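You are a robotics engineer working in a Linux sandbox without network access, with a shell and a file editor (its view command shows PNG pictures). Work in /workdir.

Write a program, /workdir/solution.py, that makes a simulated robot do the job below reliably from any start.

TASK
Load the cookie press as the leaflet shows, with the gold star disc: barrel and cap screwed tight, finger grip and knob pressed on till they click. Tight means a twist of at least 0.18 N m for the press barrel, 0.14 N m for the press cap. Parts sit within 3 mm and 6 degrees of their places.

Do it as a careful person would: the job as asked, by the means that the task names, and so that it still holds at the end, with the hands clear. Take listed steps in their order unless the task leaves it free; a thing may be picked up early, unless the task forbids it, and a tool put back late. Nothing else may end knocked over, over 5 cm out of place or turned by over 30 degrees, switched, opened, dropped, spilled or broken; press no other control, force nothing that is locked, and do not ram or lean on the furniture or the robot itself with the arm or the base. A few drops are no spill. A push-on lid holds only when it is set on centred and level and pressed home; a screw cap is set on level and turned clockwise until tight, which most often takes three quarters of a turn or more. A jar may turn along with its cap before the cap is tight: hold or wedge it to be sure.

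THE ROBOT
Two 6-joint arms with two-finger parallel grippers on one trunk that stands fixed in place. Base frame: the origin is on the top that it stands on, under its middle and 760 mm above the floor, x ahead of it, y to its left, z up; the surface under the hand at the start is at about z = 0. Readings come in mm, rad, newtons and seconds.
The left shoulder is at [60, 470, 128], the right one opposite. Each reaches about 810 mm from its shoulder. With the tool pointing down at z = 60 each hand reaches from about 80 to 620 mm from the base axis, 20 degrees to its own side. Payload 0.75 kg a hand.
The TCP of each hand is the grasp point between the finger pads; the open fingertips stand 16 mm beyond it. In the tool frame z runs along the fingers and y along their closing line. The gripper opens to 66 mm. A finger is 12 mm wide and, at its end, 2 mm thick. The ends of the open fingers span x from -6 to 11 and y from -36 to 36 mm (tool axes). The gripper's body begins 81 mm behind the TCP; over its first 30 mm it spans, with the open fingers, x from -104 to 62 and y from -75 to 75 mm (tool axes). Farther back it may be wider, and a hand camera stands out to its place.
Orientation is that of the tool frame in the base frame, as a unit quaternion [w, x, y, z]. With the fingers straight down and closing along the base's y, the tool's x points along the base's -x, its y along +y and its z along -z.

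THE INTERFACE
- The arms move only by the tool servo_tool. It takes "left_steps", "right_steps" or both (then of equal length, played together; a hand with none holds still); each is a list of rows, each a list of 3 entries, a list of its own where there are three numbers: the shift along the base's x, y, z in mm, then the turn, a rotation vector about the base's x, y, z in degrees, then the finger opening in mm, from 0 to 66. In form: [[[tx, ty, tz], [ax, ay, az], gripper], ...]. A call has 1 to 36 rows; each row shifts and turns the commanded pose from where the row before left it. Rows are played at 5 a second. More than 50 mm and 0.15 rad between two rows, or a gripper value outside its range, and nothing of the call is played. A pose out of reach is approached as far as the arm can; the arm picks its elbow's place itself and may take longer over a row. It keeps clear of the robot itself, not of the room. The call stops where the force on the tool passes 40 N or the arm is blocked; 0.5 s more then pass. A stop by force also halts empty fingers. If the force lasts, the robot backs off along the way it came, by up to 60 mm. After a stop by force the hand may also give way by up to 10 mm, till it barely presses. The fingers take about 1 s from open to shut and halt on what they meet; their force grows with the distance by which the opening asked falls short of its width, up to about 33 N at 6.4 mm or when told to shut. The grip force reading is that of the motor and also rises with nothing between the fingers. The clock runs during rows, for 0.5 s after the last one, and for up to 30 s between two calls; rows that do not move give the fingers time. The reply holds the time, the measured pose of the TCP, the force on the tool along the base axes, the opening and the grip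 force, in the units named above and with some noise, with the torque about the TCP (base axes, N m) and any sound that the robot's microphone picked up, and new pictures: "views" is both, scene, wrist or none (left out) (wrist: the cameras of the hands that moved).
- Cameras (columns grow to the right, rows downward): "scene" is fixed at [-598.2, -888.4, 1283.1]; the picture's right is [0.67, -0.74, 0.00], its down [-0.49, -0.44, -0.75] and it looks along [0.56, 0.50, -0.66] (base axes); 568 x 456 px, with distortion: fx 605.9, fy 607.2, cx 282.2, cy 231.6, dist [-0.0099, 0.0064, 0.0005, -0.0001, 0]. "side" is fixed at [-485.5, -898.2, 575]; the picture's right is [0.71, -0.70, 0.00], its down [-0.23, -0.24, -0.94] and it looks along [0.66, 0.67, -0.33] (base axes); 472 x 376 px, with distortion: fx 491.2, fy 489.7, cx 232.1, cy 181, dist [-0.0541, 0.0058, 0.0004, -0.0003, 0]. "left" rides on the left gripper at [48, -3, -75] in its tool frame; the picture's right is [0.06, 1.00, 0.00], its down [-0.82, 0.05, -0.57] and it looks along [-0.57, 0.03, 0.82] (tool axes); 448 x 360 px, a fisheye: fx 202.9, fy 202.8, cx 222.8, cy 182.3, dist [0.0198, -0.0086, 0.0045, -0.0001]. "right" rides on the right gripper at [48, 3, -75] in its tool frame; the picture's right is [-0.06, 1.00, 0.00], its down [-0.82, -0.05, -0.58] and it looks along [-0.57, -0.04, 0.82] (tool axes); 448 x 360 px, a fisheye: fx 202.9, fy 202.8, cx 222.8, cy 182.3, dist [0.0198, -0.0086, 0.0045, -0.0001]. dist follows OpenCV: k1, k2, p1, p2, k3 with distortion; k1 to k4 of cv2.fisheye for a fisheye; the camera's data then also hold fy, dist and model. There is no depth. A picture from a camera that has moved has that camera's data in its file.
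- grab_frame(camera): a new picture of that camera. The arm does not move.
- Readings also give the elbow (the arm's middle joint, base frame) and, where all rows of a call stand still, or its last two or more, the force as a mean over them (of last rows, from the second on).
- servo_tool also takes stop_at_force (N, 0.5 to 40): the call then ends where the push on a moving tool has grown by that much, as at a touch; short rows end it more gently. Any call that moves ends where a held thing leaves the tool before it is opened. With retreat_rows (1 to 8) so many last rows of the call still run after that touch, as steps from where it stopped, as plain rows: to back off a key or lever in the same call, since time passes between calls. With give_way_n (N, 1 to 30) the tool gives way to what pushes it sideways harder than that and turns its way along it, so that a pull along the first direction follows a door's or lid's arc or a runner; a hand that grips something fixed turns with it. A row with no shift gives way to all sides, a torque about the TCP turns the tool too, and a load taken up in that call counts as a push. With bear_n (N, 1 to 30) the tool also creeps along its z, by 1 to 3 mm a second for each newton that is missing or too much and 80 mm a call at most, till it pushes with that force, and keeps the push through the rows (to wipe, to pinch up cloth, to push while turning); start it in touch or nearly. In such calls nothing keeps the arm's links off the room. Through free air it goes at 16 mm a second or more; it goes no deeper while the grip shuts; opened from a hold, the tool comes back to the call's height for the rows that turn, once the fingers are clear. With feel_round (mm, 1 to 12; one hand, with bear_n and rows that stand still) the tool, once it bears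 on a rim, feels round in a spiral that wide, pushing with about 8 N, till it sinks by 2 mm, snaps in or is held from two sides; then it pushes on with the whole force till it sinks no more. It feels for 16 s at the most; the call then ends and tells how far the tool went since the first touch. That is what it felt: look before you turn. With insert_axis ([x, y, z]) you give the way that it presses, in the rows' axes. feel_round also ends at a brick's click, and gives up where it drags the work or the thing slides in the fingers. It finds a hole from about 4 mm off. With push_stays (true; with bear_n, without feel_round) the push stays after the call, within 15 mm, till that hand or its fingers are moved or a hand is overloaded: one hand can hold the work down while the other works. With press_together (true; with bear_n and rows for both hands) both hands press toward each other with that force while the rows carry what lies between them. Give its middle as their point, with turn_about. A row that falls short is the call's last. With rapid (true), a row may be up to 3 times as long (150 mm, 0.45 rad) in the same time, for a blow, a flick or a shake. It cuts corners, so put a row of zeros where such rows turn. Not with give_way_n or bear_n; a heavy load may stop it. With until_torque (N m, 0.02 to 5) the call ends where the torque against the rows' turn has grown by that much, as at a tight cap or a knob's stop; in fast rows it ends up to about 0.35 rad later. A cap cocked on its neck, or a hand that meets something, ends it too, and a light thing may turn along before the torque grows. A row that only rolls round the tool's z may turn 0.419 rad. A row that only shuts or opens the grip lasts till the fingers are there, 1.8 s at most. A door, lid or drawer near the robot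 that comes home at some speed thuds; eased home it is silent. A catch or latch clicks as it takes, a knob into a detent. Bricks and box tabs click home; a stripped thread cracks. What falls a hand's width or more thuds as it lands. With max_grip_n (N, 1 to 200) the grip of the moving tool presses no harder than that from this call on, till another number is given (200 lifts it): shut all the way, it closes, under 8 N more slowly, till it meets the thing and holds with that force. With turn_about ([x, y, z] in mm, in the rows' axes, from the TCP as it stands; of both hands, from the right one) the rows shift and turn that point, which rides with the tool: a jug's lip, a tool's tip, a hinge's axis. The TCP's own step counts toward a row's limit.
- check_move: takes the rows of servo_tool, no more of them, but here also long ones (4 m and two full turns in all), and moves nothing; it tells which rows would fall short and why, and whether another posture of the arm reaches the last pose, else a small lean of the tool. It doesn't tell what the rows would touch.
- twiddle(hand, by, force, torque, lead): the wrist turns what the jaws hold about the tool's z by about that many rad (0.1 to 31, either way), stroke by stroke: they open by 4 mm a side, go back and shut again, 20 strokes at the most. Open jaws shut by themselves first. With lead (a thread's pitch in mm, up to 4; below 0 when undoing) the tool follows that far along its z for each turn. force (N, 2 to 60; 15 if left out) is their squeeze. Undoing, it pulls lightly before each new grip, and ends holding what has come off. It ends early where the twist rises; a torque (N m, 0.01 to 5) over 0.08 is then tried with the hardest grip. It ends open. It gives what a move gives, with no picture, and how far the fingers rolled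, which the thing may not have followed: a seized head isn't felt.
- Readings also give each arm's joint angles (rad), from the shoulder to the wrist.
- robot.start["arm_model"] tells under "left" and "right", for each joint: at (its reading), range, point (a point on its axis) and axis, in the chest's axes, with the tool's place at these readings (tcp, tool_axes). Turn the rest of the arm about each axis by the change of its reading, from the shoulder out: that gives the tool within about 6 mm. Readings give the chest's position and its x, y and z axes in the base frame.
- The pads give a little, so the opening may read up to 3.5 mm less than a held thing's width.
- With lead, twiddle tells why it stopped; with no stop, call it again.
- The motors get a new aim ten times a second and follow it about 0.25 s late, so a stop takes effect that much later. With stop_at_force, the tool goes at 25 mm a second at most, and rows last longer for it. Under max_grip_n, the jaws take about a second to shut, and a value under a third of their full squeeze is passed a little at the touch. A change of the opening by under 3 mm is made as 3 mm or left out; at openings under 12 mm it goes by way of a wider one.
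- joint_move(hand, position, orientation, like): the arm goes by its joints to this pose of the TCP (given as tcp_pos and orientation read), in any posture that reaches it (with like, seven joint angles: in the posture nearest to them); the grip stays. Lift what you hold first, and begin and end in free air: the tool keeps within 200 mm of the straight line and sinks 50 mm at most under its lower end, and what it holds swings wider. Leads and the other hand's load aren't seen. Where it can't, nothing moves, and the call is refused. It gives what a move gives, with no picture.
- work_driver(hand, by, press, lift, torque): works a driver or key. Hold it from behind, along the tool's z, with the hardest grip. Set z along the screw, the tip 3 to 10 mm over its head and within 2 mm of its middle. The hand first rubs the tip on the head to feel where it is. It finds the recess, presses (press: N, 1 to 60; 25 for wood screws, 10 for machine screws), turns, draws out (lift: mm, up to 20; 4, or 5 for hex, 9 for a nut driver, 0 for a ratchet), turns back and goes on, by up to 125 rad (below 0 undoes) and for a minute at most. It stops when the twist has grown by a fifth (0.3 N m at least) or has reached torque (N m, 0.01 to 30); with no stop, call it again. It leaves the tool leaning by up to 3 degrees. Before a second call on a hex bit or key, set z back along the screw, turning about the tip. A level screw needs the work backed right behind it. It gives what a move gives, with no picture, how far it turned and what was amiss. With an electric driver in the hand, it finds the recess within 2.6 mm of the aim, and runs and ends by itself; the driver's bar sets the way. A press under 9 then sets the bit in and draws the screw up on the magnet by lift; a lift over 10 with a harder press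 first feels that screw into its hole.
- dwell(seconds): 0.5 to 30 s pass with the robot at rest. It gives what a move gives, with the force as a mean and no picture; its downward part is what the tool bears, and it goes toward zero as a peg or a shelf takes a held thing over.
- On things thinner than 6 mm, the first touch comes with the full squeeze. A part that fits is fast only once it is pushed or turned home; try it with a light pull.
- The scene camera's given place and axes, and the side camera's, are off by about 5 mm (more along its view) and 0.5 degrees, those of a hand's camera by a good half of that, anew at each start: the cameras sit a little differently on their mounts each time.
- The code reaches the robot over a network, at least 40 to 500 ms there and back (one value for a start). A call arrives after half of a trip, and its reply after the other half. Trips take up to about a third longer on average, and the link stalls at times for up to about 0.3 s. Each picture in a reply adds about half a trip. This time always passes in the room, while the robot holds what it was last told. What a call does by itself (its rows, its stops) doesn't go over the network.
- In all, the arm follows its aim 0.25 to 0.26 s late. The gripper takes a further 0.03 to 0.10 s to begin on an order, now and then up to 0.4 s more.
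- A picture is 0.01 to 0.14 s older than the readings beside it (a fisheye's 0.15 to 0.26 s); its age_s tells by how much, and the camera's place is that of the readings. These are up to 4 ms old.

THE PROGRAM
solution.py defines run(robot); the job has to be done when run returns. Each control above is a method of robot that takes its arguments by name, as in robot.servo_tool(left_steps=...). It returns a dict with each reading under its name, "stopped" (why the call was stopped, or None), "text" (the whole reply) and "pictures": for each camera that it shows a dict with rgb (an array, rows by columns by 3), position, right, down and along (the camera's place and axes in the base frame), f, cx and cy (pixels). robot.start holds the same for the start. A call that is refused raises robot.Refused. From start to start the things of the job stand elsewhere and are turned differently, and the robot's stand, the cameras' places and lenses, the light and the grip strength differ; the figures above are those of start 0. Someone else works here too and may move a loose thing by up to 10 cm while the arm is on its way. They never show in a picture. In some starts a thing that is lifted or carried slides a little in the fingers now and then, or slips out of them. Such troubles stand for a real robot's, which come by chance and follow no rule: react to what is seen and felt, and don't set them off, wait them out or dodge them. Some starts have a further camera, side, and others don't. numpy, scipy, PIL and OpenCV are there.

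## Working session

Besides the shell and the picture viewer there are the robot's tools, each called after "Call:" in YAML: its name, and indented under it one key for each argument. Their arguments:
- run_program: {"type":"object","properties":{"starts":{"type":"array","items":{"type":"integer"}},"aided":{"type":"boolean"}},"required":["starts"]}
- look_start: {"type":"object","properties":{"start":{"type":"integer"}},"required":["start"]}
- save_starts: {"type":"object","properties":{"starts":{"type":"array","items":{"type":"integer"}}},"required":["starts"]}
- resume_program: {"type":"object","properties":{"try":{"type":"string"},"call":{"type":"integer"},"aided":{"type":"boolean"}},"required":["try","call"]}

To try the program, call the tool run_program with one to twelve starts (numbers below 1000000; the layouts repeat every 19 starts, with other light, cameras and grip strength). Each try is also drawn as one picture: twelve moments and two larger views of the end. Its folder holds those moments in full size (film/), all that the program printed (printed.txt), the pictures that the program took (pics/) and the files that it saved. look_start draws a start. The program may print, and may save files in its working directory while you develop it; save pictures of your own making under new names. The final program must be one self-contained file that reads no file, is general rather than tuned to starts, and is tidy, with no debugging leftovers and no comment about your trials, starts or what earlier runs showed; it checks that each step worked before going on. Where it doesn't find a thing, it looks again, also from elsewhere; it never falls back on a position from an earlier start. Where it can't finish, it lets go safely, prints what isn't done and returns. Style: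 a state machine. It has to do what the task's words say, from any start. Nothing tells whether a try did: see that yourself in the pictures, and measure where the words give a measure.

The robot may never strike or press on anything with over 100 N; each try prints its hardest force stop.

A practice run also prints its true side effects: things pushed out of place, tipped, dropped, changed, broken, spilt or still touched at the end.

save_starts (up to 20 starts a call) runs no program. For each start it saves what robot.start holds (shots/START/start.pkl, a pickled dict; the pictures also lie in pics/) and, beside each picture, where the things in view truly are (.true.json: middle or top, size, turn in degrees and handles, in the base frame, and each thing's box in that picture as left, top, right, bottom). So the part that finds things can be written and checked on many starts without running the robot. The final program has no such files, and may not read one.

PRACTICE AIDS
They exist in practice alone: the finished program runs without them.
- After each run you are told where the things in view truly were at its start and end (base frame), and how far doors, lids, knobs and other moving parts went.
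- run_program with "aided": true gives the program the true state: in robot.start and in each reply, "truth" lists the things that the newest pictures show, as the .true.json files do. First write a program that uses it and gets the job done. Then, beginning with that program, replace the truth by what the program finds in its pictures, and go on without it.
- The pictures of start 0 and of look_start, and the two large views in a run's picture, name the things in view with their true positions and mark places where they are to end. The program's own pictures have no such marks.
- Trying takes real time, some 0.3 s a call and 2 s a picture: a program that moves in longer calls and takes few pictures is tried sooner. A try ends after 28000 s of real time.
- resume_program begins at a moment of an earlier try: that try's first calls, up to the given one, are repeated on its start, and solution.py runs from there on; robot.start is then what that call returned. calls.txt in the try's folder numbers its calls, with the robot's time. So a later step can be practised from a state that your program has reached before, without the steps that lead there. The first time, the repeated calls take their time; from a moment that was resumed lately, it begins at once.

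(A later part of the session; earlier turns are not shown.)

Call:
run_program:
  starts: [38,39,40,41,42,43,44,45,46,47]
  aided: true

```text
start 38: the program ran to its end; ended at 796 s after 616 calls; force stops 0; side effects: none; picture: runs/021_start38/film.png
truly, at the start (base frame, mm): cookie press foot middle [212.0, 17.0, 26.0], turned -97.0 degrees; star disc middle [161.0, 125.0, 21.0], turned -97.0 degrees; dough log middle [288.0, 209.0, 51.0], turned -97.0 degrees; press plunger middle [276.0, -117.0, 66.0], turned -97.0 degrees; press barrel middle [307.0, 121.0, 70.0], turned -97.0 degrees; press cap middle [149.0, -85.0, 26.0], turned -97.0 degrees; finger grip middle [317.0, 4.0, 18.0], turned -97.0 degrees; plunger knob middle [226.0, -191.0, 28.0], turned -97.0 degrees; baking board middle [232.0, 15.0, 10.0], turned -97.0 degrees; glass water bottle middle [402.0, 380.0, 153.0], turned 15.0 degrees; beach stone middle [604.0, 272.0, 156.0], turned 67.0 degrees; beach stone middle [584.0, 394.0, 149.0], turned -57.0 degrees; glass globe vase middle [568.0, 325.0, 122.0], turned -5.0 degrees; clover disc middle [172.0, 214.0, 21.0], turned -97.0 degrees; beach stone middle [615.0, 316.0, 135.0], turned 152.0 degrees; beach stone middle [620.0, 366.0, 152.0], turned -174.0 degrees
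truly, at the end (base frame, mm): cookie press foot middle [201.0, 25.0, 26.0], turned 174.0 degrees; star disc middle [201.0, 25.0, 25.0], turned 137.0 degrees; dough log middle [201.0, 26.0, 65.0], turned -151.0 degrees; press plunger middle [201.0, 25.0, 158.0], turned -138.0 degrees; press barrel middle [201.0, 25.0, 83.0], turned -50.0 degrees; press cap middle [201.0, 25.0, 143.0], turned -119.0 degrees; finger grip middle [201.0, 25.0, 151.0], turned -57.0 degrees; plunger knob middle [201.0, 25.0, 216.0], turned -111.0 degrees; orange half middle [260.0, -350.0, 28.0], turned -5.0 degrees; orange half middle [253.0, -419.0, 28.0], turned -5.0 degrees; fruit plate middle [276.0, -386.0, 11.0], turned -5.0 degrees; orange half middle [317.0, -390.0, 28.0], turned -5.0 degrees; wire bail middle [402.0, 380.0, 299.0], turned to 0.0 degrees (shut 0.0, open 115.0); bottle stopper middle [402.0, 380.0, 305.0], turned 15.0 degrees; clover disc middle [173.0, 214.0, 21.0], turned -97.0 degrees; cup of rice middle [271.0, -557.0, 26.0], turned -5.0 degrees
truly, parts that move: wire bail turns from 0 (shut) to 115 (open) degrees: 0 at the start, 0 to 0 on the way, 0 at the end

start 39: the program ran to its end; ended at 778 s after 603 calls; force stops 0; side effects: none; picture: runs/021_start39/film.png
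truly, at the start (base frame, mm): cookie press foot middle [211.0, 62.0, 26.0], turned -80.0 degrees; star disc middle [130.0, 149.0, 21.0], turned -80.0 degrees; dough log middle [227.0, 267.0, 51.0], turned -80.0 degrees; press plunger middle [310.0, -48.0, 66.0], turned -80.0 degrees; press barrel middle [270.0, 188.0, 70.0], turned -80.0 degrees; press cap middle [180.0, -55.0, 26.0], turned -80.0 degrees; finger grip middle [314.0, 79.0, 18.0], turned -80.0 degrees; plunger knob middle [284.0, -134.0, 28.0], turned -80.0 degrees; wire bail middle [307.0, 450.0, 299.0], turned to 0.0 degrees (shut 0.0, open 115.0); bottle stopper middle [307.0, 450.0, 305.0], turned 28.0 degrees; glass water bottle middle [307.0, 450.0, 153.0], turned 28.0 degrees; beach stone middle [451.0, 433.0, 162.0], turned 54.0 degrees; beach stone middle [482.0, 391.0, 162.0], turned 117.0 degrees; cup of rice middle [400.0, -491.0, 26.0], turned 8.0 degrees; beach stone middle [484.0, 421.0, 145.0], turned -97.0 degrees; orange half middle [350.0, -362.0, 28.0], turned 8.0 degrees
truly, at the end (base frame, mm): cookie press foot middle [200.0, 72.0, 26.0], turned -162.0 degrees; star disc middle [200.0, 72.0, 25.0], turned 157.0 degrees; dough log middle [201.0, 74.0, 65.0], turned -107.0 degrees; press plunger middle [201.0, 72.0, 158.0], turned -102.0 degrees; press barrel middle [200.0, 72.0, 83.0], turned -39.0 degrees; press cap middle [200.0, 72.0, 143.0], turned 42.0 degrees; finger grip middle [200.0, 72.0, 151.0], turned -52.0 degrees; plunger knob middle [201.0, 72.0, 216.0], turned -47.0 degrees; orange half middle [340.0, -293.0, 28.0], turned 9.0 degrees; orange half middle [350.0, -362.0, 28.0], turned 8.0 degrees; orange half middle [405.0, -319.0, 28.0], turned 8.0 degrees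; fruit plate middle [365.0, -325.0, 11.0], turned 8.0 degrees; wire bail middle [307.0, 450.0, 299.0], turned to 0.0 degrees (shut 0.0, open 115.0); bottle stopper middle [307.0, 450.0, 305.0], turned 28.0 degrees; clover disc middle [115.0, 238.0, 21.0], turned -80.0 degrees; cup of rice middle [400.0, -491.0, 26.0], turned 8.0 degrees
truly, parts that move: wire bail turns from 0 (shut) to 115 (open) degrees: 0 at the start, 0 to 0 on the way, 0 at the end

start 40: the program ran to its end; ended at 893 s after 546 calls; force stops 0; side effects: none; picture: runs/021_start40/film.png
truly, at the start (base frame, mm): cookie press foot middle [221.0, 48.0, 26.0], turned -86.0 degrees; star disc middle [148.0, 143.0, 21.0], turned -86.0 degrees; dough log middle [256.0, 251.0, 51.0], turned -86.0 degrees; press plunger middle [309.0, -71.0, 66.0], turned -86.0 degrees; press barrel middle [292.0, 168.0, 70.0], turned -86.0 degrees; press cap middle [179.0, -66.0, 26.0], turned -86.0 degrees; finger grip middle [325.0, 55.0, 18.0], turned -86.0 degrees; plunger knob middle [275.0, -154.0, 28.0], turned -86.0 degrees; wire bail middle [354.0, 442.0, 299.0], turned to 0.0 degrees (shut 0.0, open 115.0); bottle stopper middle [354.0, 442.0, 305.0], turned 22.0 degrees; cup of rice middle [339.0, -504.0, 26.0], turned 2.0 degrees; cream jug middle [501.0, -589.0, 73.0], turned -158.0 degrees; orange half middle [304.0, -370.0, 28.0], turned 2.0 degrees; orange half middle [364.0, -333.0, 28.0], turned 2.0 degrees; glass water bottle middle [354.0, 442.0, 153.0], turned 22.0 degrees; beach stone middle [495.0, 408.0, 162.0], turned 48.0 degrees
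truly, at the end (base frame, mm): cookie press foot middle [220.0, 59.0, 26.0], turned -139.0 degrees; star disc middle [221.0, 58.0, 25.0], turned 170.0 degrees; dough log middle [221.0, 58.0, 65.0], turned -127.0 degrees; press plunger middle [220.0, 59.0, 158.0], turned -111.0 degrees; press barrel middle [220.0, 59.0, 83.0], turned -17.0 degrees; press cap middle [220.0, 59.0, 143.0], turned -94.0 degrees; finger grip middle [325.0, 55.0, 18.0], turned -86.0 degrees; plunger knob middle [275.0, -154.0, 28.0], turned -86.0 degrees; orange half middle [302.0, -300.0, 28.0], turned 2.0 degrees; orange half middle [304.0, -370.0, 28.0], turned 2.0 degrees; orange half middle [364.0, -333.0, 28.0], turned 2.0 degrees; fruit plate middle [323.0, -334.0, 11.0], turned 2.0 degrees; wire bail middle [354.0, 442.0, 299.0], turned to 0.0 degrees (shut 0.0, open 115.0); bottle stopper middle [354.0, 442.0, 305.0], turned 22.0 degrees; clover disc middle [142.0, 232.0, 21.0], turned -86.0 degrees; cup of rice middle [339.0, -504.0, 26.0], turned 2.0 degrees
truly, parts that move: wire bail turns from 0 (shut) to 115 (open) degrees: 0 at the start, 0 to 0 on the way, 0 at the end
326 Setback: the cap isn't where it was.
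487 Setback: the left hand finds no free way.
495 Setback: the left hand finds no free way.
503 Setback: the left hand finds no free way.
511 Setback: the left hand finds no free way.
519 Setback: the left hand finds no free way.
527 Setback: the left hand finds no free way.
535 Setback: the left hand finds no free way.
543 Setback: the left hand finds no free way.
546 Not done: the finger grip isn't fitted.
546 Not done: the knob isn't fitted.

start 41: the program ran to its end; ended at 886 s after 620 calls; force stops 0; side effects: none; picture: runs/021_start41/film.png
truly, at the start (base frame, mm): cookie press foot middle [188.0, 47.0, 26.0], turned -85.0 degrees; star disc middle [116.0, 141.0, 21.0], turned -85.0 degrees; dough log middle [222.0, 250.0, 51.0], turned -85.0 degrees; press plunger middle [278.0, -72.0, 66.0], turned -85.0 degrees; press barrel middle [259.0, 168.0, 70.0], turned -85.0 degrees; press cap middle [147.0, -67.0, 26.0], turned -85.0 degrees; finger grip middle [293.0, 55.0, 18.0], turned -85.0 degrees; plunger knob middle [244.0, -155.0, 28.0], turned -85.0 degrees; bottle stopper middle [308.0, 406.0, 305.0], turned 24.0 degrees; wire bail middle [308.0, 406.0, 299.0], turned to 0.0 degrees (shut 0.0, open 115.0); beach stone middle [451.0, 378.0, 162.0], turned 50.0 degrees; glass water bottle middle [308.0, 406.0, 153.0], turned 24.0 degrees; orange half middle [350.0, -368.0, 28.0], turned 4.0 degrees; cup of rice middle [332.0, -540.0, 26.0], turned 4.0 degrees; orange half middle [292.0, -407.0, 28.0], turned 4.0 degrees; beach stone middle [485.0, 449.0, 149.0], turned -47.0 degrees
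truly, at the end (base frame, mm): cookie press foot middle [187.0, 56.0, 26.0], turned -155.0 degrees; star disc middle [188.0, 57.0, 25.0], turned 157.0 degrees; dough log middle [186.0, 56.0, 65.0], turned -120.0 degrees; press plunger middle [187.0, 55.0, 158.0], turned -108.0 degrees; press barrel middle [187.0, 56.0, 83.0], turned -20.0 degrees; press cap middle [187.0, 56.0, 143.0], turned 32.0 degrees; finger grip middle [187.0, 56.0, 151.0], turned -56.0 degrees; plunger knob middle [187.0, 55.0, 216.0], turned -121.0 degrees; orange half middle [287.0, -338.0, 28.0], turned 4.0 degrees; orange half middle [292.0, -407.0, 28.0], turned 4.0 degrees; orange half middle [350.0, -368.0, 28.0], turned 4.0 degrees; fruit plate middle [310.0, -371.0, 11.0], turned 4.0 degrees; clover disc middle [109.0, 231.0, 21.0], turned -85.0 degrees; glass water bottle middle [308.0, 406.0, 153.0], turned 24.0 degrees; cup of rice middle [332.0, -540.0, 26.0], turned 4.0 degrees; baking board middle [208.0, 48.0, 10.0], turned -85.0 degrees
truly, parts that move: wire bail turns from 0 (shut) to 115 (open) degrees: 0 at the start, 0 to 0 on the way, 0 at the end

start 42: the program ran to its end; ended at 798 s after 584 calls; force stops 0; side effects: none; picture: runs/021_start42/film.png
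truly, at the start (base frame, mm): cookie press foot middle [202.0, 104.0, 26.0], turned -89.0 degrees; star disc middle [136.0, 203.0, 21.0], turned -89.0 degrees; dough log middle [250.0, 305.0, 51.0], turned -89.0 degrees; press plunger middle [283.0, -20.0, 66.0], turned -89.0 degrees; press barrel middle [281.0, 220.0, 70.0], turned -89.0 degrees; press cap middle [153.0, -7.0, 26.0], turned -89.0 degrees; finger grip middle [307.0, 105.0, 18.0], turned -89.0 degrees; plunger knob middle [244.0, -101.0, 28.0], turned -89.0 degrees; wire bail middle [346.0, 463.0, 299.0], turned to 0.1 degrees (shut 0.0, open 115.0); bottle stopper middle [346.0, 463.0, 305.0], turned 21.0 degrees; glass water bottle middle [346.0, 463.0, 153.0], turned 21.0 degrees; cream jug middle [473.0, -570.0, 73.0], turned -159.0 degrees; cup of rice middle [312.0, -482.0, 26.0], turned 1.0 degrees; orange half middle [341.0, -312.0, 28.0], turned 1.0 degrees; orange half middle [280.0, -347.0, 28.0], turned 1.0 degrees; walnut middle [308.0, -632.0, 23.0], turned 91.0 degrees
truly, at the end (base frame, mm): cookie press foot middle [197.0, 124.0, 26.0], turned -162.0 degrees; star disc middle [197.0, 124.0, 25.0], turned 147.0 degrees; dough log middle [197.0, 126.0, 65.0], turned -125.0 degrees; press plunger middle [197.0, 124.0, 158.0], turned -113.0 degrees; press barrel middle [197.0, 124.0, 83.0], turned -28.0 degrees; press cap middle [197.0, 124.0, 143.0], turned 23.0 degrees; finger grip middle [197.0, 124.0, 151.0], turned 106.0 degrees; plunger knob middle [197.0, 124.0, 216.0], turned -90.0 degrees; orange half middle [280.0, -277.0, 28.0], turned 1.0 degrees; orange half middle [280.0, -347.0, 28.0], turned 1.0 degrees; bottle stopper middle [346.0, 463.0, 305.0], turned 21.0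 degrees; wire bail middle [346.0, 463.0, 299.0], turned to 0.1 degrees (shut 0.0, open 115.0); fruit plate middle [300.0, -312.0, 11.0], turned 1.0 degrees; orange half middle [341.0, -312.0, 28.0], turned 1.0 degrees; clover disc middle [135.0, 293.0, 21.0], turned -89.0 degrees; glass water bottle middle [346.0, 463.0, 153.0], turned 21.0 degrees
truly, parts that move: wire bail turns from 0 (shut) to 115 (open) degrees: 0.1 at the start, 0.1 to 0.1 on the way, 0.1 at the end

start 43: the program ran to its end; ended at 918 s after 729 calls; force stops 1, the hardest at 42 N; side effects: none; picture: runs/021_start43/film.png
truly, at the start (base frame, mm): cookie press foot middle [222.0, 36.0, 26.0], turned -100.0 degrees; star disc middle [176.0, 146.0, 21.0], turned -100.0 degrees; dough log middle [307.0, 224.0, 51.0], turned -100.0 degrees; press plunger middle [279.0, -101.0, 66.0], turned -100.0 degrees; press barrel middle [321.0, 135.0, 70.0], turned -100.0 degrees; press cap middle [154.0, -64.0, 26.0], turned -100.0 degrees; finger grip middle [326.0, 17.0, 18.0], turned -100.0 degrees; plunger knob middle [225.0, -173.0, 28.0], turned -100.0 degrees; baking board middle [242.0, 32.0, 10.0], turned -100.0 degrees; glass water bottle middle [421.0, 384.0, 153.0], turned 13.0 degrees; clover disc middle [192.0, 234.0, 21.0], turned -100.0 degrees; orange half middle [254.0, -341.0, 28.0], turned -7.0 degrees; glass globe vase middle [584.0, 323.0, 122.0], turned -7.0 degrees; orange half middle [310.0, -383.0, 28.0], turned -7.0 degrees; fruit plate middle [270.0, -378.0, 11.0], turned -7.0 degrees; beach stone middle [638.0, 362.0, 152.0], turned -176.0 degrees
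truly, at the end (base frame, mm): cookie press foot middle [205.0, 47.0, 26.0], turned 171.0 degrees; star disc middle [204.0, 46.0, 25.0], turned 134.0 degrees; dough log middle [207.0, 47.0, 65.0], turned -127.0 degrees; press plunger middle [205.0, 47.0, 158.0], turned -114.0 degrees; press barrel middle [205.0, 47.0, 83.0], turned -54.0 degrees; press cap middle [205.0, 47.0, 143.0], turned 37.0 degrees; finger grip middle [205.0, 47.0, 151.0], turned -87.0 degrees; plunger knob middle [205.0, 47.0, 216.0], turned -112.0 degrees; orange half middle [254.0, -341.0, 28.0], turned -7.0 degrees; orange half middle [245.0, -410.0, 28.0], turned -7.0 degrees; fruit plate middle [270.0, -378.0, 11.0], turned -7.0 degrees; orange half middle [310.0, -383.0, 28.0], turned -7.0 degrees; bottle stopper middle [421.0, 384.0, 305.0], turned 13.0 degrees; clover disc middle [192.0, 234.0, 21.0], turned -100.0 degrees; cup of rice middle [258.0, -548.0, 26.0], turned -7.0 degrees; glass water bottle middle [421.0, 384.0, 153.0], turned 13.0 degrees
truly, parts that move: wire bail turns from 0 (shut) to 115 (open) degrees: 0 at the start, 0 to 0 on the way, 0 at the end
180 Setback: the left arm stopped in row 2 (left hand): the force on the tool passed its limit at 42 N (the readings are from after the stop); the commanded pose is now the measured one.
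187 Setback: the barrel isn't fast.
328 Setback: the plunger slid in the fingers.

start 44: the program ran to its end; ended at 715 s after 503 calls; force stops 0; side effects: none; picture: runs/021_start44/film.png
truly, at the start (base frame, mm): cookie press foot middle [222.0, 95.0, 26.0], turned -84.0 degrees; star disc middle [147.0, 188.0, 21.0], turned -84.0 degrees; dough log middle [251.0, 299.0, 51.0], turned -84.0 degrees; press plunger middle [315.0, -21.0, 66.0], turned -84.0 degrees; press barrel middle [290.0, 218.0, 70.0], turned -84.0 degrees; press cap middle [184.0, -19.0, 26.0], turned -84.0 degrees; finger grip middle [327.0, 106.0, 18.0], turned -84.0 degrees; plunger knob middle [283.0, -104.0, 28.0], turned -84.0 degrees; bottle stopper middle [333.0, 463.0, 305.0], turned 27.0 degrees; wire bail middle [333.0, 463.0, 299.0], turned to 0.0 degrees (shut 0.0, open 115.0); cup of rice middle [401.0, -480.0, 26.0], turned 7.0 degrees; orange half middle [355.0, -350.0, 28.0], turned 7.0 degrees; walnut middle [375.0, -614.0, 23.0], turned -143.0 degrees; cream jug middle [571.0, -551.0, 73.0], turned -153.0 degrees; walnut middle [413.0, -630.0, 23.0], turned 97.0 degrees; orange half middle [411.0, -308.0, 28.0], turned 7.0 degrees
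truly, at the end (base frame, mm): cookie press foot middle [217.0, 117.0, 26.0], turned -173.0 degrees; star disc middle [218.0, 117.0, 25.0], turned 151.0 degrees; dough log middle [216.0, 118.0, 65.0], turned -122.0 degrees; press plunger middle [216.0, 118.0, 158.0], turned -122.0 degrees; press barrel middle [217.0, 117.0, 83.0], turned -49.0 degrees; press cap middle [217.0, 117.0, 143.0], turned 42.0 degrees; finger grip middle [327.0, 106.0, 18.0], turned -84.0 degrees; plunger knob middle [283.0, -105.0, 28.0], turned -84.0 degrees; orange half middle [347.0, -281.0, 28.0], turned 7.0 degrees; orange half middle [355.0, -350.0, 28.0], turned 7.0 degrees; bottle stopper middle [333.0, 463.0, 305.0], turned 27.0 degrees; wire bail middle [333.0, 463.0, 299.0], turned to 0.0 degrees (shut 0.0, open 115.0); fruit plate middle [371.0, -313.0, 11.0], turned 7.0 degrees; orange half middle [411.0, -308.0, 28.0], turned 7.0 degrees; clover disc middle [138.0, 277.0, 21.0], turned -84.0 degrees; glass water bottle middle [333.0, 463.0, 153.0], turned 27.0 degrees
truly, parts that move: wire bail turns from 0 (shut) to 115 (open) degrees: 0 at the start, 0 to 0 on the way, 0 at the end
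444 Setback: the left hand finds no free way.
452 Setback: the left hand finds no free way.
460 Setback: the left hand finds no free way.
468 Setback: the left hand finds no free way.
476 Setback: the left hand finds no free way.
484 Setback: the left hand finds no free way.
492 Setback: the left hand finds no free way.
500 Setback: the left hand finds no free way.
503 Not done: the finger grip isn't fitted.
503 Not done: the knob isn't fitted.

start 45: the program ran to its end; ended at 1060 s after 746 calls; force stops 0; side effects: none; picture: runs/021_start45/film.png
truly, at the start (base frame, mm): cookie press foot middle [209.0, 10.0, 26.0], turned -96.0 degrees; star disc middle [155.0, 117.0, 21.0], turned -96.0 degrees; dough log middle [281.0, 203.0, 51.0], turned -96.0 degrees; press plunger middle [274.0, -123.0, 66.0], turned -96.0 degrees; press barrel middle [301.0, 115.0, 70.0], turned -96.0 degrees; press cap middle [147.0, -94.0, 26.0], turned -96.0 degrees; finger grip middle [313.0, -2.0, 18.0], turned -96.0 degrees; plunger knob middle [226.0, -198.0, 28.0], turned -96.0 degrees; wire bail middle [396.0, 378.0, 299.0], turned to 0.0 degrees (shut 0.0, open 115.0); bottle stopper middle [396.0, 378.0, 305.0], turned 16.0 degrees; glass water bottle middle [396.0, 378.0, 153.0], turned 16.0 degrees; beach stone middle [532.0, 329.0, 162.0], turned 41.0 degrees; beach stone middle [554.0, 281.0, 162.0], turned 105.0 degrees; beach stone middle [562.0, 310.0, 145.0], turned -110.0 degrees; beach stone middle [575.0, 229.0, 130.0], turned 2.0 degrees; beach stone middle [599.0, 272.0, 156.0], turned 68.0 degrees
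truly, at the end (base frame, mm): cookie press foot middle [200.0, 18.0, 26.0], turned 153.0 degrees; star disc middle [202.0, 17.0, 25.0], turned 114.0 degrees; dough log middle [200.0, 19.0, 65.0], turned -129.0 degrees; press plunger middle [200.0, 18.0, 158.0], turned -112.0 degrees; press barrel middle [200.0, 18.0, 83.0], turned -73.0 degrees; press cap middle [200.0, 18.0, 143.0], turned -121.0 degrees; finger grip middle [200.0, 18.0, 151.0], turned -57.0 degrees; plunger knob middle [200.0, 18.0, 216.0], turned -110.0 degrees; orange half middle [263.0, -354.0, 28.0], turned -4.0 degrees; orange half middle [257.0, -424.0, 28.0], turned -5.0 degrees; fruit plate middle [280.0, -391.0, 11.0], turned -4.0 degrees; orange half middle [321.0, -394.0, 28.0], turned -4.0 degrees; bottle stopper middle [396.0, 378.0, 305.0], turned 16.0 degrees; wire bail middle [396.0, 378.0, 299.0], turned to 0.0 degrees (shut 0.0, open 115.0); clover disc middle [165.0, 205.0, 21.0], turned -96.0 degrees; cup of rice middle [277.0, -561.0, 26.0], turned -4.0 degrees
truly, parts that move: wire bail turns from 0 (shut) to 115 (open) degrees: 0 at the start, 0 to 0 on the way, 0 at the end
198 Setback: the dough isn't where it was.
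348 Setback: the left hand finds no free way.
394 Setback: the left hand finds no free way.
421 Setback: the left hand finds no free way.

start 46: the program ran to its end; ended at 718 s after 493 calls; force stops 0; side effects: none; picture: runs/021_start46/film.png
truly, at the start (base frame, mm): cookie press foot middle [188.0, 112.0, 26.0], turned -79.0 degrees; star disc middle [105.0, 198.0, 21.0], turned -79.0 degrees; dough log middle [199.0, 318.0, 51.0], turned -79.0 degrees; press plunger middle [290.0, 5.0, 66.0], turned -79.0 degrees; press barrel middle [245.0, 240.0, 70.0], turned -79.0 degrees; press cap middle [160.0, -5.0, 26.0], turned -79.0 degrees; finger grip middle [291.0, 132.0, 18.0], turned -79.0 degrees; plunger knob middle [266.0, -82.0, 28.0], turned -79.0 degrees; beach stone middle [422.0, 484.0, 162.0], turned 54.0 degrees; beach stone middle [453.0, 442.0, 162.0], turned 118.0 degrees; beach stone middle [415.0, 529.0, 160.0], turned -143.0 degrees; beach stone middle [456.0, 472.0, 145.0], turned -97.0 degrees; beach stone middle [500.0, 444.0, 156.0], turned 81.0 degrees; beach stone middle [441.0, 518.0, 129.0], turned 123.0 degrees; beach stone middle [451.0, 557.0, 149.0], turned -43.0 degrees; wire bail middle [347.0, 656.0, 238.0], turned to 0.0 degrees (shut 0.0, open 115.0)
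truly, at the end (base frame, mm): cookie press foot middle [185.0, 129.0, 26.0], turned -168.0 degrees; star disc middle [185.0, 129.0, 25.0], turned 145.0 degrees; dough log middle [183.0, 130.0, 65.0], turned -111.0 degrees; press plunger middle [185.0, 129.0, 158.0], turned -90.0 degrees; press barrel middle [185.0, 129.0, 83.0], turned -33.0 degrees; press cap middle [185.0, 129.0, 143.0], turned 59.0 degrees; finger grip middle [291.0, 132.0, 18.0], turned -79.0 degrees; plunger knob middle [266.0, -82.0, 28.0], turned -79.0 degrees; orange half middle [315.0, -243.0, 28.0], turned 9.0 degrees; orange half middle [326.0, -312.0, 28.0], turned 9.0 degrees; orange half middle [381.0, -268.0, 28.0], turned 9.0 degrees; fruit plate middle [341.0, -274.0, 11.0], turned 9.0 degrees; clover disc middle [88.0, 286.0, 21.0], turned -79.0 degrees; cup of rice middle [376.0, -441.0, 26.0], turned 9.0 degrees; baking board middle [208.0, 116.0, 10.0], turned -79.0 degrees; glass water bottle middle [287.0, 570.0, 135.0], turned -22.0 degrees
truly, parts that move: wire bail turns from 0 (shut) to 115 (open) degrees: 0 at the start, 0 to 0 on the way, 0 at the end
434 Setback: the left hand finds no free way.
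442 Setback: the left hand finds no free way.
450 Setback: the left hand finds no free way.
458 Setback: the left hand finds no free way.
466 Setback: the left hand finds no free way.
474 Setback: the left hand finds no free way.
482 Setback: the left hand finds no free way.
490 Setback: the left hand finds no free way.
493 Not done: the finger grip isn't fitted.
493 Not done: the knob isn't fitted.

start 47: the program ran to its end; ended at 816 s after 610 calls; force stops 0; side effects: none; picture: runs/021_start47/film.png
truly, at the start (base frame, mm): cookie press foot middle [223.0, 71.0, 26.0], turned -92.0 degrees; star disc middle [161.0, 173.0, 21.0], turned -92.0 degrees; dough log middle [279.0, 270.0, 51.0], turned -92.0 degrees; press plunger middle [300.0, -56.0, 66.0], turned -92.0 degrees; press barrel middle [306.0, 184.0, 70.0], turned -92.0 degrees; press cap middle [170.0, -37.0, 26.0], turned -92.0 degrees; finger grip middle [328.0, 68.0, 18.0], turned -92.0 degrees; plunger knob middle [258.0, -135.0, 28.0], turned -92.0 degrees; bottle stopper middle [367.0, 417.0, 305.0], turned 22.0 degrees; wire bail middle [367.0, 417.0, 299.0], turned to 0.0 degrees (shut 0.0, open 115.0); cup of rice middle [348.0, -529.0, 26.0], turned 2.0 degrees; orange half middle [314.0, -395.0, 28.0], turned 2.0 degrees; orange half middle [374.0, -359.0, 28.0], turned 2.0 degrees; cream jug middle [510.0, -615.0, 73.0], turned -158.0 degrees; fruit plate middle [333.0, -360.0, 11.0], turned 2.0 degrees; orange half middle [312.0, -325.0, 28.0], turned 2.0 degrees
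truly, at the end (base frame, mm): cookie press foot middle [216.0, 86.0, 26.0], turned -148.0 degrees; star disc middle [217.0, 87.0, 25.0], turned 176.0 degrees; dough log middle [217.0, 87.0, 65.0], turned -123.0 degrees; press plunger middle [216.0, 86.0, 158.0], turned -127.0 degrees; press barrel middle [216.0, 86.0, 83.0], turned -15.0 degrees; press cap middle [216.0, 86.0, 143.0], turned 25.0 degrees; finger grip middle [216.0, 86.0, 151.0], turned 94.0 degrees; plunger knob middle [216.0, 86.0, 216.0], turned -104.0 degrees; bottle stopper middle [367.0, 417.0, 305.0], turned 22.0 degrees; wire bail middle [367.0, 417.0, 299.0], turned to 0.0 degrees (shut 0.0, open 115.0); orange half middle [312.0, -325.0, 28.0], turned 2.0 degrees; orange half middle [314.0, -395.0, 28.0], turned 2.0 degrees; fruit plate middle [333.0, -360.0, 11.0], turned 2.0 degrees; orange half middle [374.0, -359.0, 28.0], turned 2.0 degrees; clover disc middle [164.0, 263.0, 21.0], turned -92.0 degrees; glass water bottle middle [367.0, 417.0, 153.0], turned 22.0 degrees
truly, parts that move: wire bail turns from 0 (shut) to 115 (open) degrees: 0 at the start, 0 to 0 on the way, 0 at the end
```

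```bash
cd /workdir; ls; ls runs 2>/dev/null | tail -20; wc -l src/*; cat build.sh
```

```text
__pycache__
build.sh
dev
mont.py
pics
runs
shots
show.py
solution.py
src
start0
truth.py
v
019_start21
019_start23
019_start24
019_start26
019_start27
019_start30
019_start33
019_start35
020_start21
020_start24
021_start38
021_start39
021_start40
021_start41
021_start42
021_start43
021_start44
021_start45
021_start46
021_start47
  125 src/a_geometry.py
  172 src/b_shapes.py
   92 src/c_picture.py
  269 src/d_arm.py
  308 src/e_world.py
  157 src/f_search.py
  268 src/g_plan.py
  483 src/h_job.py
 1874 total
#!/bin/bash
cd /workdir
if [ -z "$1" ]; then cat src/*.py > solution.py; else cat src/*.py dev/hook.py dev/$1.py > solution.py; if [ -z "$2" ]; then echo "RESUME = None" >> solution.py; else echo "RESUME = '$2'" >> solution.py; fi; fi
python3 -m py_compile solution.py && wc -l solution.py
```

```bash
cd /workdir; cat src/g_plan.py
```

```text
# ---------------------------------------------------------------- the leaflet

State = Enum("State", "BEGIN SURVEY PLAN PICK STAND CARRY FIT DROP SCREW PRESS CHECK RECOVER FINISH END")

# Where a part is pinched: the height on it, and its width there.
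Hold = namedtuple("Hold", "height width")

# An opening on the way home: the height lead on the held part has to pass a height on another thing by some depth.
Gate = namedtuple("Gate", "thing height lead depth")

# One picture of the leaflet: the part ends at the height seat on what takes it. It is carried by hold with
# the fingers leaning by no more than lean degrees, stood up by balance, and screwed by firm_hold up to torque.
Step = namedtuple("Step", "part onto seat ending hold balance lean gates squeeze torque firm_hold",
                  defaults=(200, None, None))


def leaflet(world):
    foot, barrel, plunger, cap = world.foot, world.barrel, world.plunger, world.cap

    def top_of(thing, depth, lead=0):
        return Gate(thing, thing.shape.height, lead, depth)

    return [
        Step(world.star, foot, 12, State.DROP, Hold(2, 49), Hold(2, 49), 20, [top_of(foot, np.inf)], squeeze=20),
        Step(barrel, foot, 14, State.SCREW, Hold(58, 50), Hold(76, 50), 0, [top_of(foot, 2.5)],
             torque=0.18, firm_hold=Hold(34, 50)),
        Step(world.dough, barrel, 0, State.DROP, Hold(60, 38), Hold(50, 38), 10, [top_of(barrel, np.inf)], squeeze=6),
        Step(plunger, barrel, 78, State.DROP, Hold(70, 9), Hold(72, 9), 40, [top_of(barrel, 34)]),
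        Step(cap, barrel, 103, State.SCREW, Hold(23, 21), Hold(9, 57), 30,
             [top_of(plunger, 30, lead=15), top_of(barrel, 2.5)], torque=0.14, firm_hold=Hold(23, 21)),
        Step(world.grip, cap, 16, State.PRESS, Hold(7, 32), Hold(6, 32), 20, [top_of(plunger, 15), top_of(cap, 3)]),
        Step(world.knob, plunger, 96, State.PRESS, Hold(23, 35), Hold(22, 35), 40, [top_of(plunger, 3)]),
    ]


# ---------------------------------------------------------------- planning

Stop = namedtuple("Stop", "angles place room")
Choice = namedtuple("Choice", "cost axes")

# How an arm takes a part, with the tool's axes for picking it, for standing it on a spot and for fitting it.
# Without axes for fitting, the part is only fetched to the spot.
Grasp = namedtuple("Grasp", "cost arm hold picking spot standing fitting")


def pinching(place, axes, point=PINCH):
    """The pose of a tool that has this point of it at the place."""
    return pose(place, axes) @ pose(-point)


def cheapest(choices):
    return min(choices, key=lambda choice: choice.cost, default=Choice(np.inf, None))


def underside(shape, where):
    """The point under a part's middle, level with its lowest corner."""
    corners = apply(where, shape.corners)
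    return np.r_[apply(where, UP * shape.height / 2)[:2], corners[:, 2].min()]


def skin(shape, where):
    """Small spheres that stand for a part."""
    points = rings(*((radius, height) for radius, *ends in shape.hull for height in np.linspace(*ends, 3)))
    points = apply(where, np.vstack([points, points[:12] / 2]))
    return np.c_[points, np.full(len(points), 2.0)]


def gap_between(spheres, others):
    return (np.linalg.norm(spheres[:, None, :3] - others[:, :3], axis=2) - spheres[:, 3:] - others[:, 3]).min()


def shortfall(value, wanted, scale):
    return (max(wanted - value, 0) / scale) ** 2


class Planner:
    """Chooses grasps, poses and ways that keep a hand clear of the parts and over the board."""
    ROOM = 20.0
    HOVER = 35.0                                     # of the fingers over a part that they are about to take
    YAWS = np.arange(0, 360, 12) * DEG
    ROD_PINCH = np.array([2.0, 0.0, 3.0])
    ROD_HOLD = Hold(72, 9)

    def __init__(self, world):
        self.world = world

    # -- room

    def clearance(self, spheres, ignored=()):
        """The least gap between the spheres and the parts that stand about."""
        gaps = [100.0]
        for part in self.world.known_parts:
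            if part not in ignored:
                local = apply(inverse(part.pose), spheres[:, :3])
                radius, bottom, top = part.shape.hull.T[:, :, None]
                across = np.maximum(np.hypot(local[:, 0], local[:, 1]) - radius, 0)
                along = np.maximum(np.maximum(bottom - local[:, 2], local[:, 2] - top), 0)
                gaps.append((np.hypot(across, along) - spheres[:, 3]).min())
        return min(gaps)

    def elbow_room(self, arm, spheres):
        return min(gap_between(spheres, other.spheres(other.angles, other.width)) - 15
                   for other in self.world.arms if other is not arm)

    def room(self, arm, angles):
        """The clearance of the arm and its load in a posture."""
        spheres = arm.spheres(angles, arm.width)
        if arm.held is not None:
            spheres = np.vstack([spheres, skin(arm.held.shape, arm.true_chain(angles)[0] @ arm.held.relative)])
        return min(self.clearance(spheres, [arm.held]), self.elbow_room(arm, spheres),
                   (spheres[:, 2] - spheres[:, 3]).min() - BOARD_TOP)

    def overhang(self, goal):
        """How far the hand stands out over the board's edge, where other things may stand."""
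        spheres = hand_spheres(66)
        local = apply(inverse(self.world.board.pose) @ goal, spheres[:, :3])
        return ((abs(local[:, :2]) - BOARD_HALF).max(1) + spheres[:, 3]).max()

    # -- poses and grasps

    def cost(self, arm, goal, rise, ignored, roll):
        """How awkward it is to come straight down on the goal from so much higher."""
        total = shortfall(15, self.overhang(goal), 15)
        for height in (0, rise):
            angles = arm.posture(shifted(goal, UP * height))
            if angles is None:
                return np.inf
            spheres = arm.spheres(angles, 66)
            body = spheres[FINGER_SPHERES:]
            gap = min(self.clearance(spheres, ignored), self.elbow_room(arm, spheres),
                      (body[:, 2] - body[:, 3]).min() - BOARD_TOP)
            total += (np.inf if gap < 2 else shortfall(gap, 22, 5)) + shortfall(angles[2], 0.9, 0.2)
        return total + 0.3 * (angles[5] - roll) ** 2 + 2 * angles[3] ** 2

    def best_axes(self, arm, place, top, offers, ignored, roll=0.0):
        """The best of the offered axes for a tool that comes down to a place from the height top."""
        return cheapest(Choice(self.cost(arm, pinching(place, axes), top - place[2], ignored, roll), axes)
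                        for axes in offers)

    def best_pick(self, arm, part, where, hold, lean, swing):
        """The best axes for pinching a part so that the fingers have this lean after a swing toward upright."""
        if 5 * DEG < tilt(where) < 175 * DEG:
            ways = [(heading(where[:3, 2] * side), side) for side in (-1, 1)]
        else:
            along_wings = heading(where[:3, 0]) + np.array([-15, 0, 15, 165, 180, 195]) * DEG
            ways = product(along_wings if part.shape is GRIP else self.YAWS, (-1, 1) if swing > 1 else (0,))
        return self.best_axes(arm, apply(where, UP * hold.height),
                              apply(where, part.shape.corners)[:, 2].max() + self.HOVER,
                              [tool_axes(yaw, lean - swing * side) for yaw, side in ways],
                              self.world.press if part in self.world.press else [part])

    def fitting_grasps(self, arm, step):
        """Ways to take the part and fit it without letting go."""
        part, first, last = step.part, step.gates[0], step.gates[-1]
        low = last.thing.at(last.height - last.lead + max(step.hold.height - last.depth, 0))
        top = first.thing.at(first.height + step.hold.height + 30)[2]
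        for lean in np.arange(0, step.lean + 1, 10) * DEG if tilt(part.pose) < 35 * DEG else ():
            pick = self.best_pick(arm, part, part.pose, step.hold, lean, tilt(part.pose))
            if pick.cost < np.inf:
                fit = self.best_axes(arm, low, top, [tool_axes(yaw, lean) for yaw in self.YAWS], self.world.press,
                                     roll=2.7 * (step.ending is State.SCREW and lean == 0))
                yield Grasp(pick.cost + fit.cost + (lean / (15 * DEG)) ** 2, arm, step.hold, pick.axes, part.place,
                            righting(part.pose) @ pick.axes, fit.axes)

    def fetching_grasps(self, step):
        """Ways to stand up a part that has fallen over or is out of reach, or to lay it more handily first."""
        part, hold, spots = step.part, step.balance, self.free_spots(step.part)
        swing = min(tilt(part.pose), 100 * DEG)
        height = UP * (hold.height if tilt(part.pose) < 120 * DEG else part.shape.radius)
        stands = []
        for arm, lean in product(self.world.arms, np.arange(-50, 91, 10) * DEG):
            offers = [tool_axes(yaw, lean) for yaw in self.YAWS[::2]]
            choices = [self.best_axes(arm, spot + height, spot[2] + height[2] + 70, offers, [part]) for spot in spots]
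            best = np.argmin([choice.cost for choice in choices])
            if choices[best].cost < np.inf and abs(abs(lean) - swing) < 65 * DEG:
                stands.append((arm, lean, spots[best], choices[best]))

        def standing_grasps(where):
            for arm, lean, spot, stand in stands:
                pick = self.best_pick(arm, part, where, hold, lean, swing)
                yield Grasp(pick.cost + stand.cost, arm, hold, pick.axes, spot, stand.axes, None)

        yield from standing_grasps(part.pose)
        for grasp, where in self.laying_grasps(part, hold, spots) if 35 * DEG < tilt(part.pose) < 175 * DEG else ():
            yield grasp._replace(cost=grasp.cost + 10 + cheapest(standing_grasps(where)).cost)

    def laying_grasps(self, part, hold, spots):
        """Ways to lay a lying part down elsewhere, each with the pose that it then has."""
        under = underside(part.shape, part.pose)
        for arm in self.world.arms:
            pick = cheapest(self.best_pick(arm, part, part.pose, hold, lean * DEG, 0) for lean in (-15, 0, 15, 30))
            for spot, yaw in product(spots, self.YAWS[::3]) if pick.cost < np.inf else ():
                move = pose(spot, turn(UP * yaw)) @ pose(-under)
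                place = apply(move, part.at(hold.height))
                lay = self.best_axes(arm, place, place[2] + 70, [move[:3, :3] @ pick.axes], [part])
                if lay.cost < np.inf and self.clearance(skin(part.shape, move @ part.pose), [part]) > 10:
                    yield Grasp(pick.cost + lay.cost, arm, hold, pick.axes, spot, lay.axes, None), move @ part.pose

    def free_spots(self, part):
        """A few spots on the board with the most room round them, rather near its middle."""
        grid = np.array([(along, across, BOARD_TOP) for along in range(-140, 181, 20) for across in range(-70, 71, 20)])
        spots = apply(self.world.board.pose, grid)
        merit = np.array([min(self.clearance(np.r_[spot, 0][None], [part]), 70) for spot in spots])
        merit -= 0.1 * np.linalg.norm(grid[:, :2], axis=1)
        for stand in self.world.disc_stands:
            merit -= np.maximum(70 - np.linalg.norm(spots - stand, axis=1), 0)
        chosen = []
        for _ in range(3):
            chosen.append(spots[merit.argmax()])
            merit[np.linalg.norm(spots - chosen[-1], axis=1) < 50] = -np.inf
        return chosen

    def bracing_axes(self, arm, other_hand):
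        """The tool's axes for reaching the plunger's rod from the side, under the spheres of the other hand."""
        def cost(axes):
            goal = pinching(self.world.plunger.at(self.ROD_HOLD.height), axes, self.ROD_PINCH)
            angles = arm.posture(goal)
            if angles is None:
                return np.inf
            return (shortfall(gap_between(arm.spheres(angles, 40), other_hand), 27, 4) +
                    shortfall(angles[4], 0.8, 0.2) + shortfall(15, self.overhang(goal), 15))

        return min((tool_axes(yaw * DEG, lean * DEG) for yaw in range(30, 160, 8) for lean in (52, 60, 68)), key=cost)

    # -- ways

    def passable(self, arm, start, end):
        """Whether the straight way between two stops is free; near a cramped stop less room will do."""
        length = np.linalg.norm(end.place - start.place)
        shares = np.linspace(0, 1, int(length / 12 + abs(end.angles - start.angles).max() / 0.15) + 3)[1:-1]
        needed = np.minimum(start.room + 0.2 * length * shares, end.room + 0.2 * length * (1 - shares)) - 3
        return all(self.room(arm, angles) >= min(need, self.ROOM)
                   for angles, need in zip(arm.line(start.angles, end.angles, shares), needed))

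    def stops(self, arm, goal):
        """The start, the goal, and free places above and around both."""
        start = arm.pose
        poses = [shifted(end, UP * rise) for end in (start, goal) for rise in range(25, 260, 25)]
        poses += [shifted(end, by) for end, other in ((start, goal), (goal, start))
                  for by in rings((85, 0), (85, other[2, 3] - end[2, 3]), (60, 60))]
        farthest = max(self.overhang(start), self.overhang(goal), 15) + 1
        postures = [arm.angles, arm.posture(goal)] + [arm.posture(p) for p in poses if self.overhang(p) < farthest]
        if postures[1] is None:
            raise Trouble(f"the {arm.side} hand can't reach its goal")
        stops = [Stop(angles, arm.true_chain(angles)[0][:3, 3], self.room(arm, angles))
                 for angles in postures if angles is not None]
        return stops[:2] + [stop for stop in stops[2:] if stop.room > self.ROOM]

    def route(self, arm, goal, longest_leg):
        """Poses along the shortest free way to the goal."""
        stops = self.stops(arm, goal)
        places = np.array([stop.place for stop in stops])
        apart = np.linalg.norm(places[:, None] - places, axis=2)
        queue, reached = [(0.0, 0.0, [0])], set()
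        while queue:
            _, length, way = heappop(queue)
            if way[-1] in reached or (len(way) > 1 and not self.passable(arm, stops[way[-2]], stops[way[-1]])):
                continue
            if way[-1] == 1:
                legs = [(stops[a].angles, stops[b].angles, np.linspace(0, 1, int(apart[a, b] / longest_leg) + 2)[1:])
                        for a, b in zip(way, way[1:])]
                return [arm.true_chain(angles)[0] for leg in legs for angles in arm.line(*leg)]
            reached.add(way[-1])
            for stop, leg in enumerate(apart[way[-1]] + 30):
                heappush(queue, (length + leg + apart[stop, 1], length + leg, way + [stop]))
        raise Trouble(f"the {arm.side} hand finds no free way")
```

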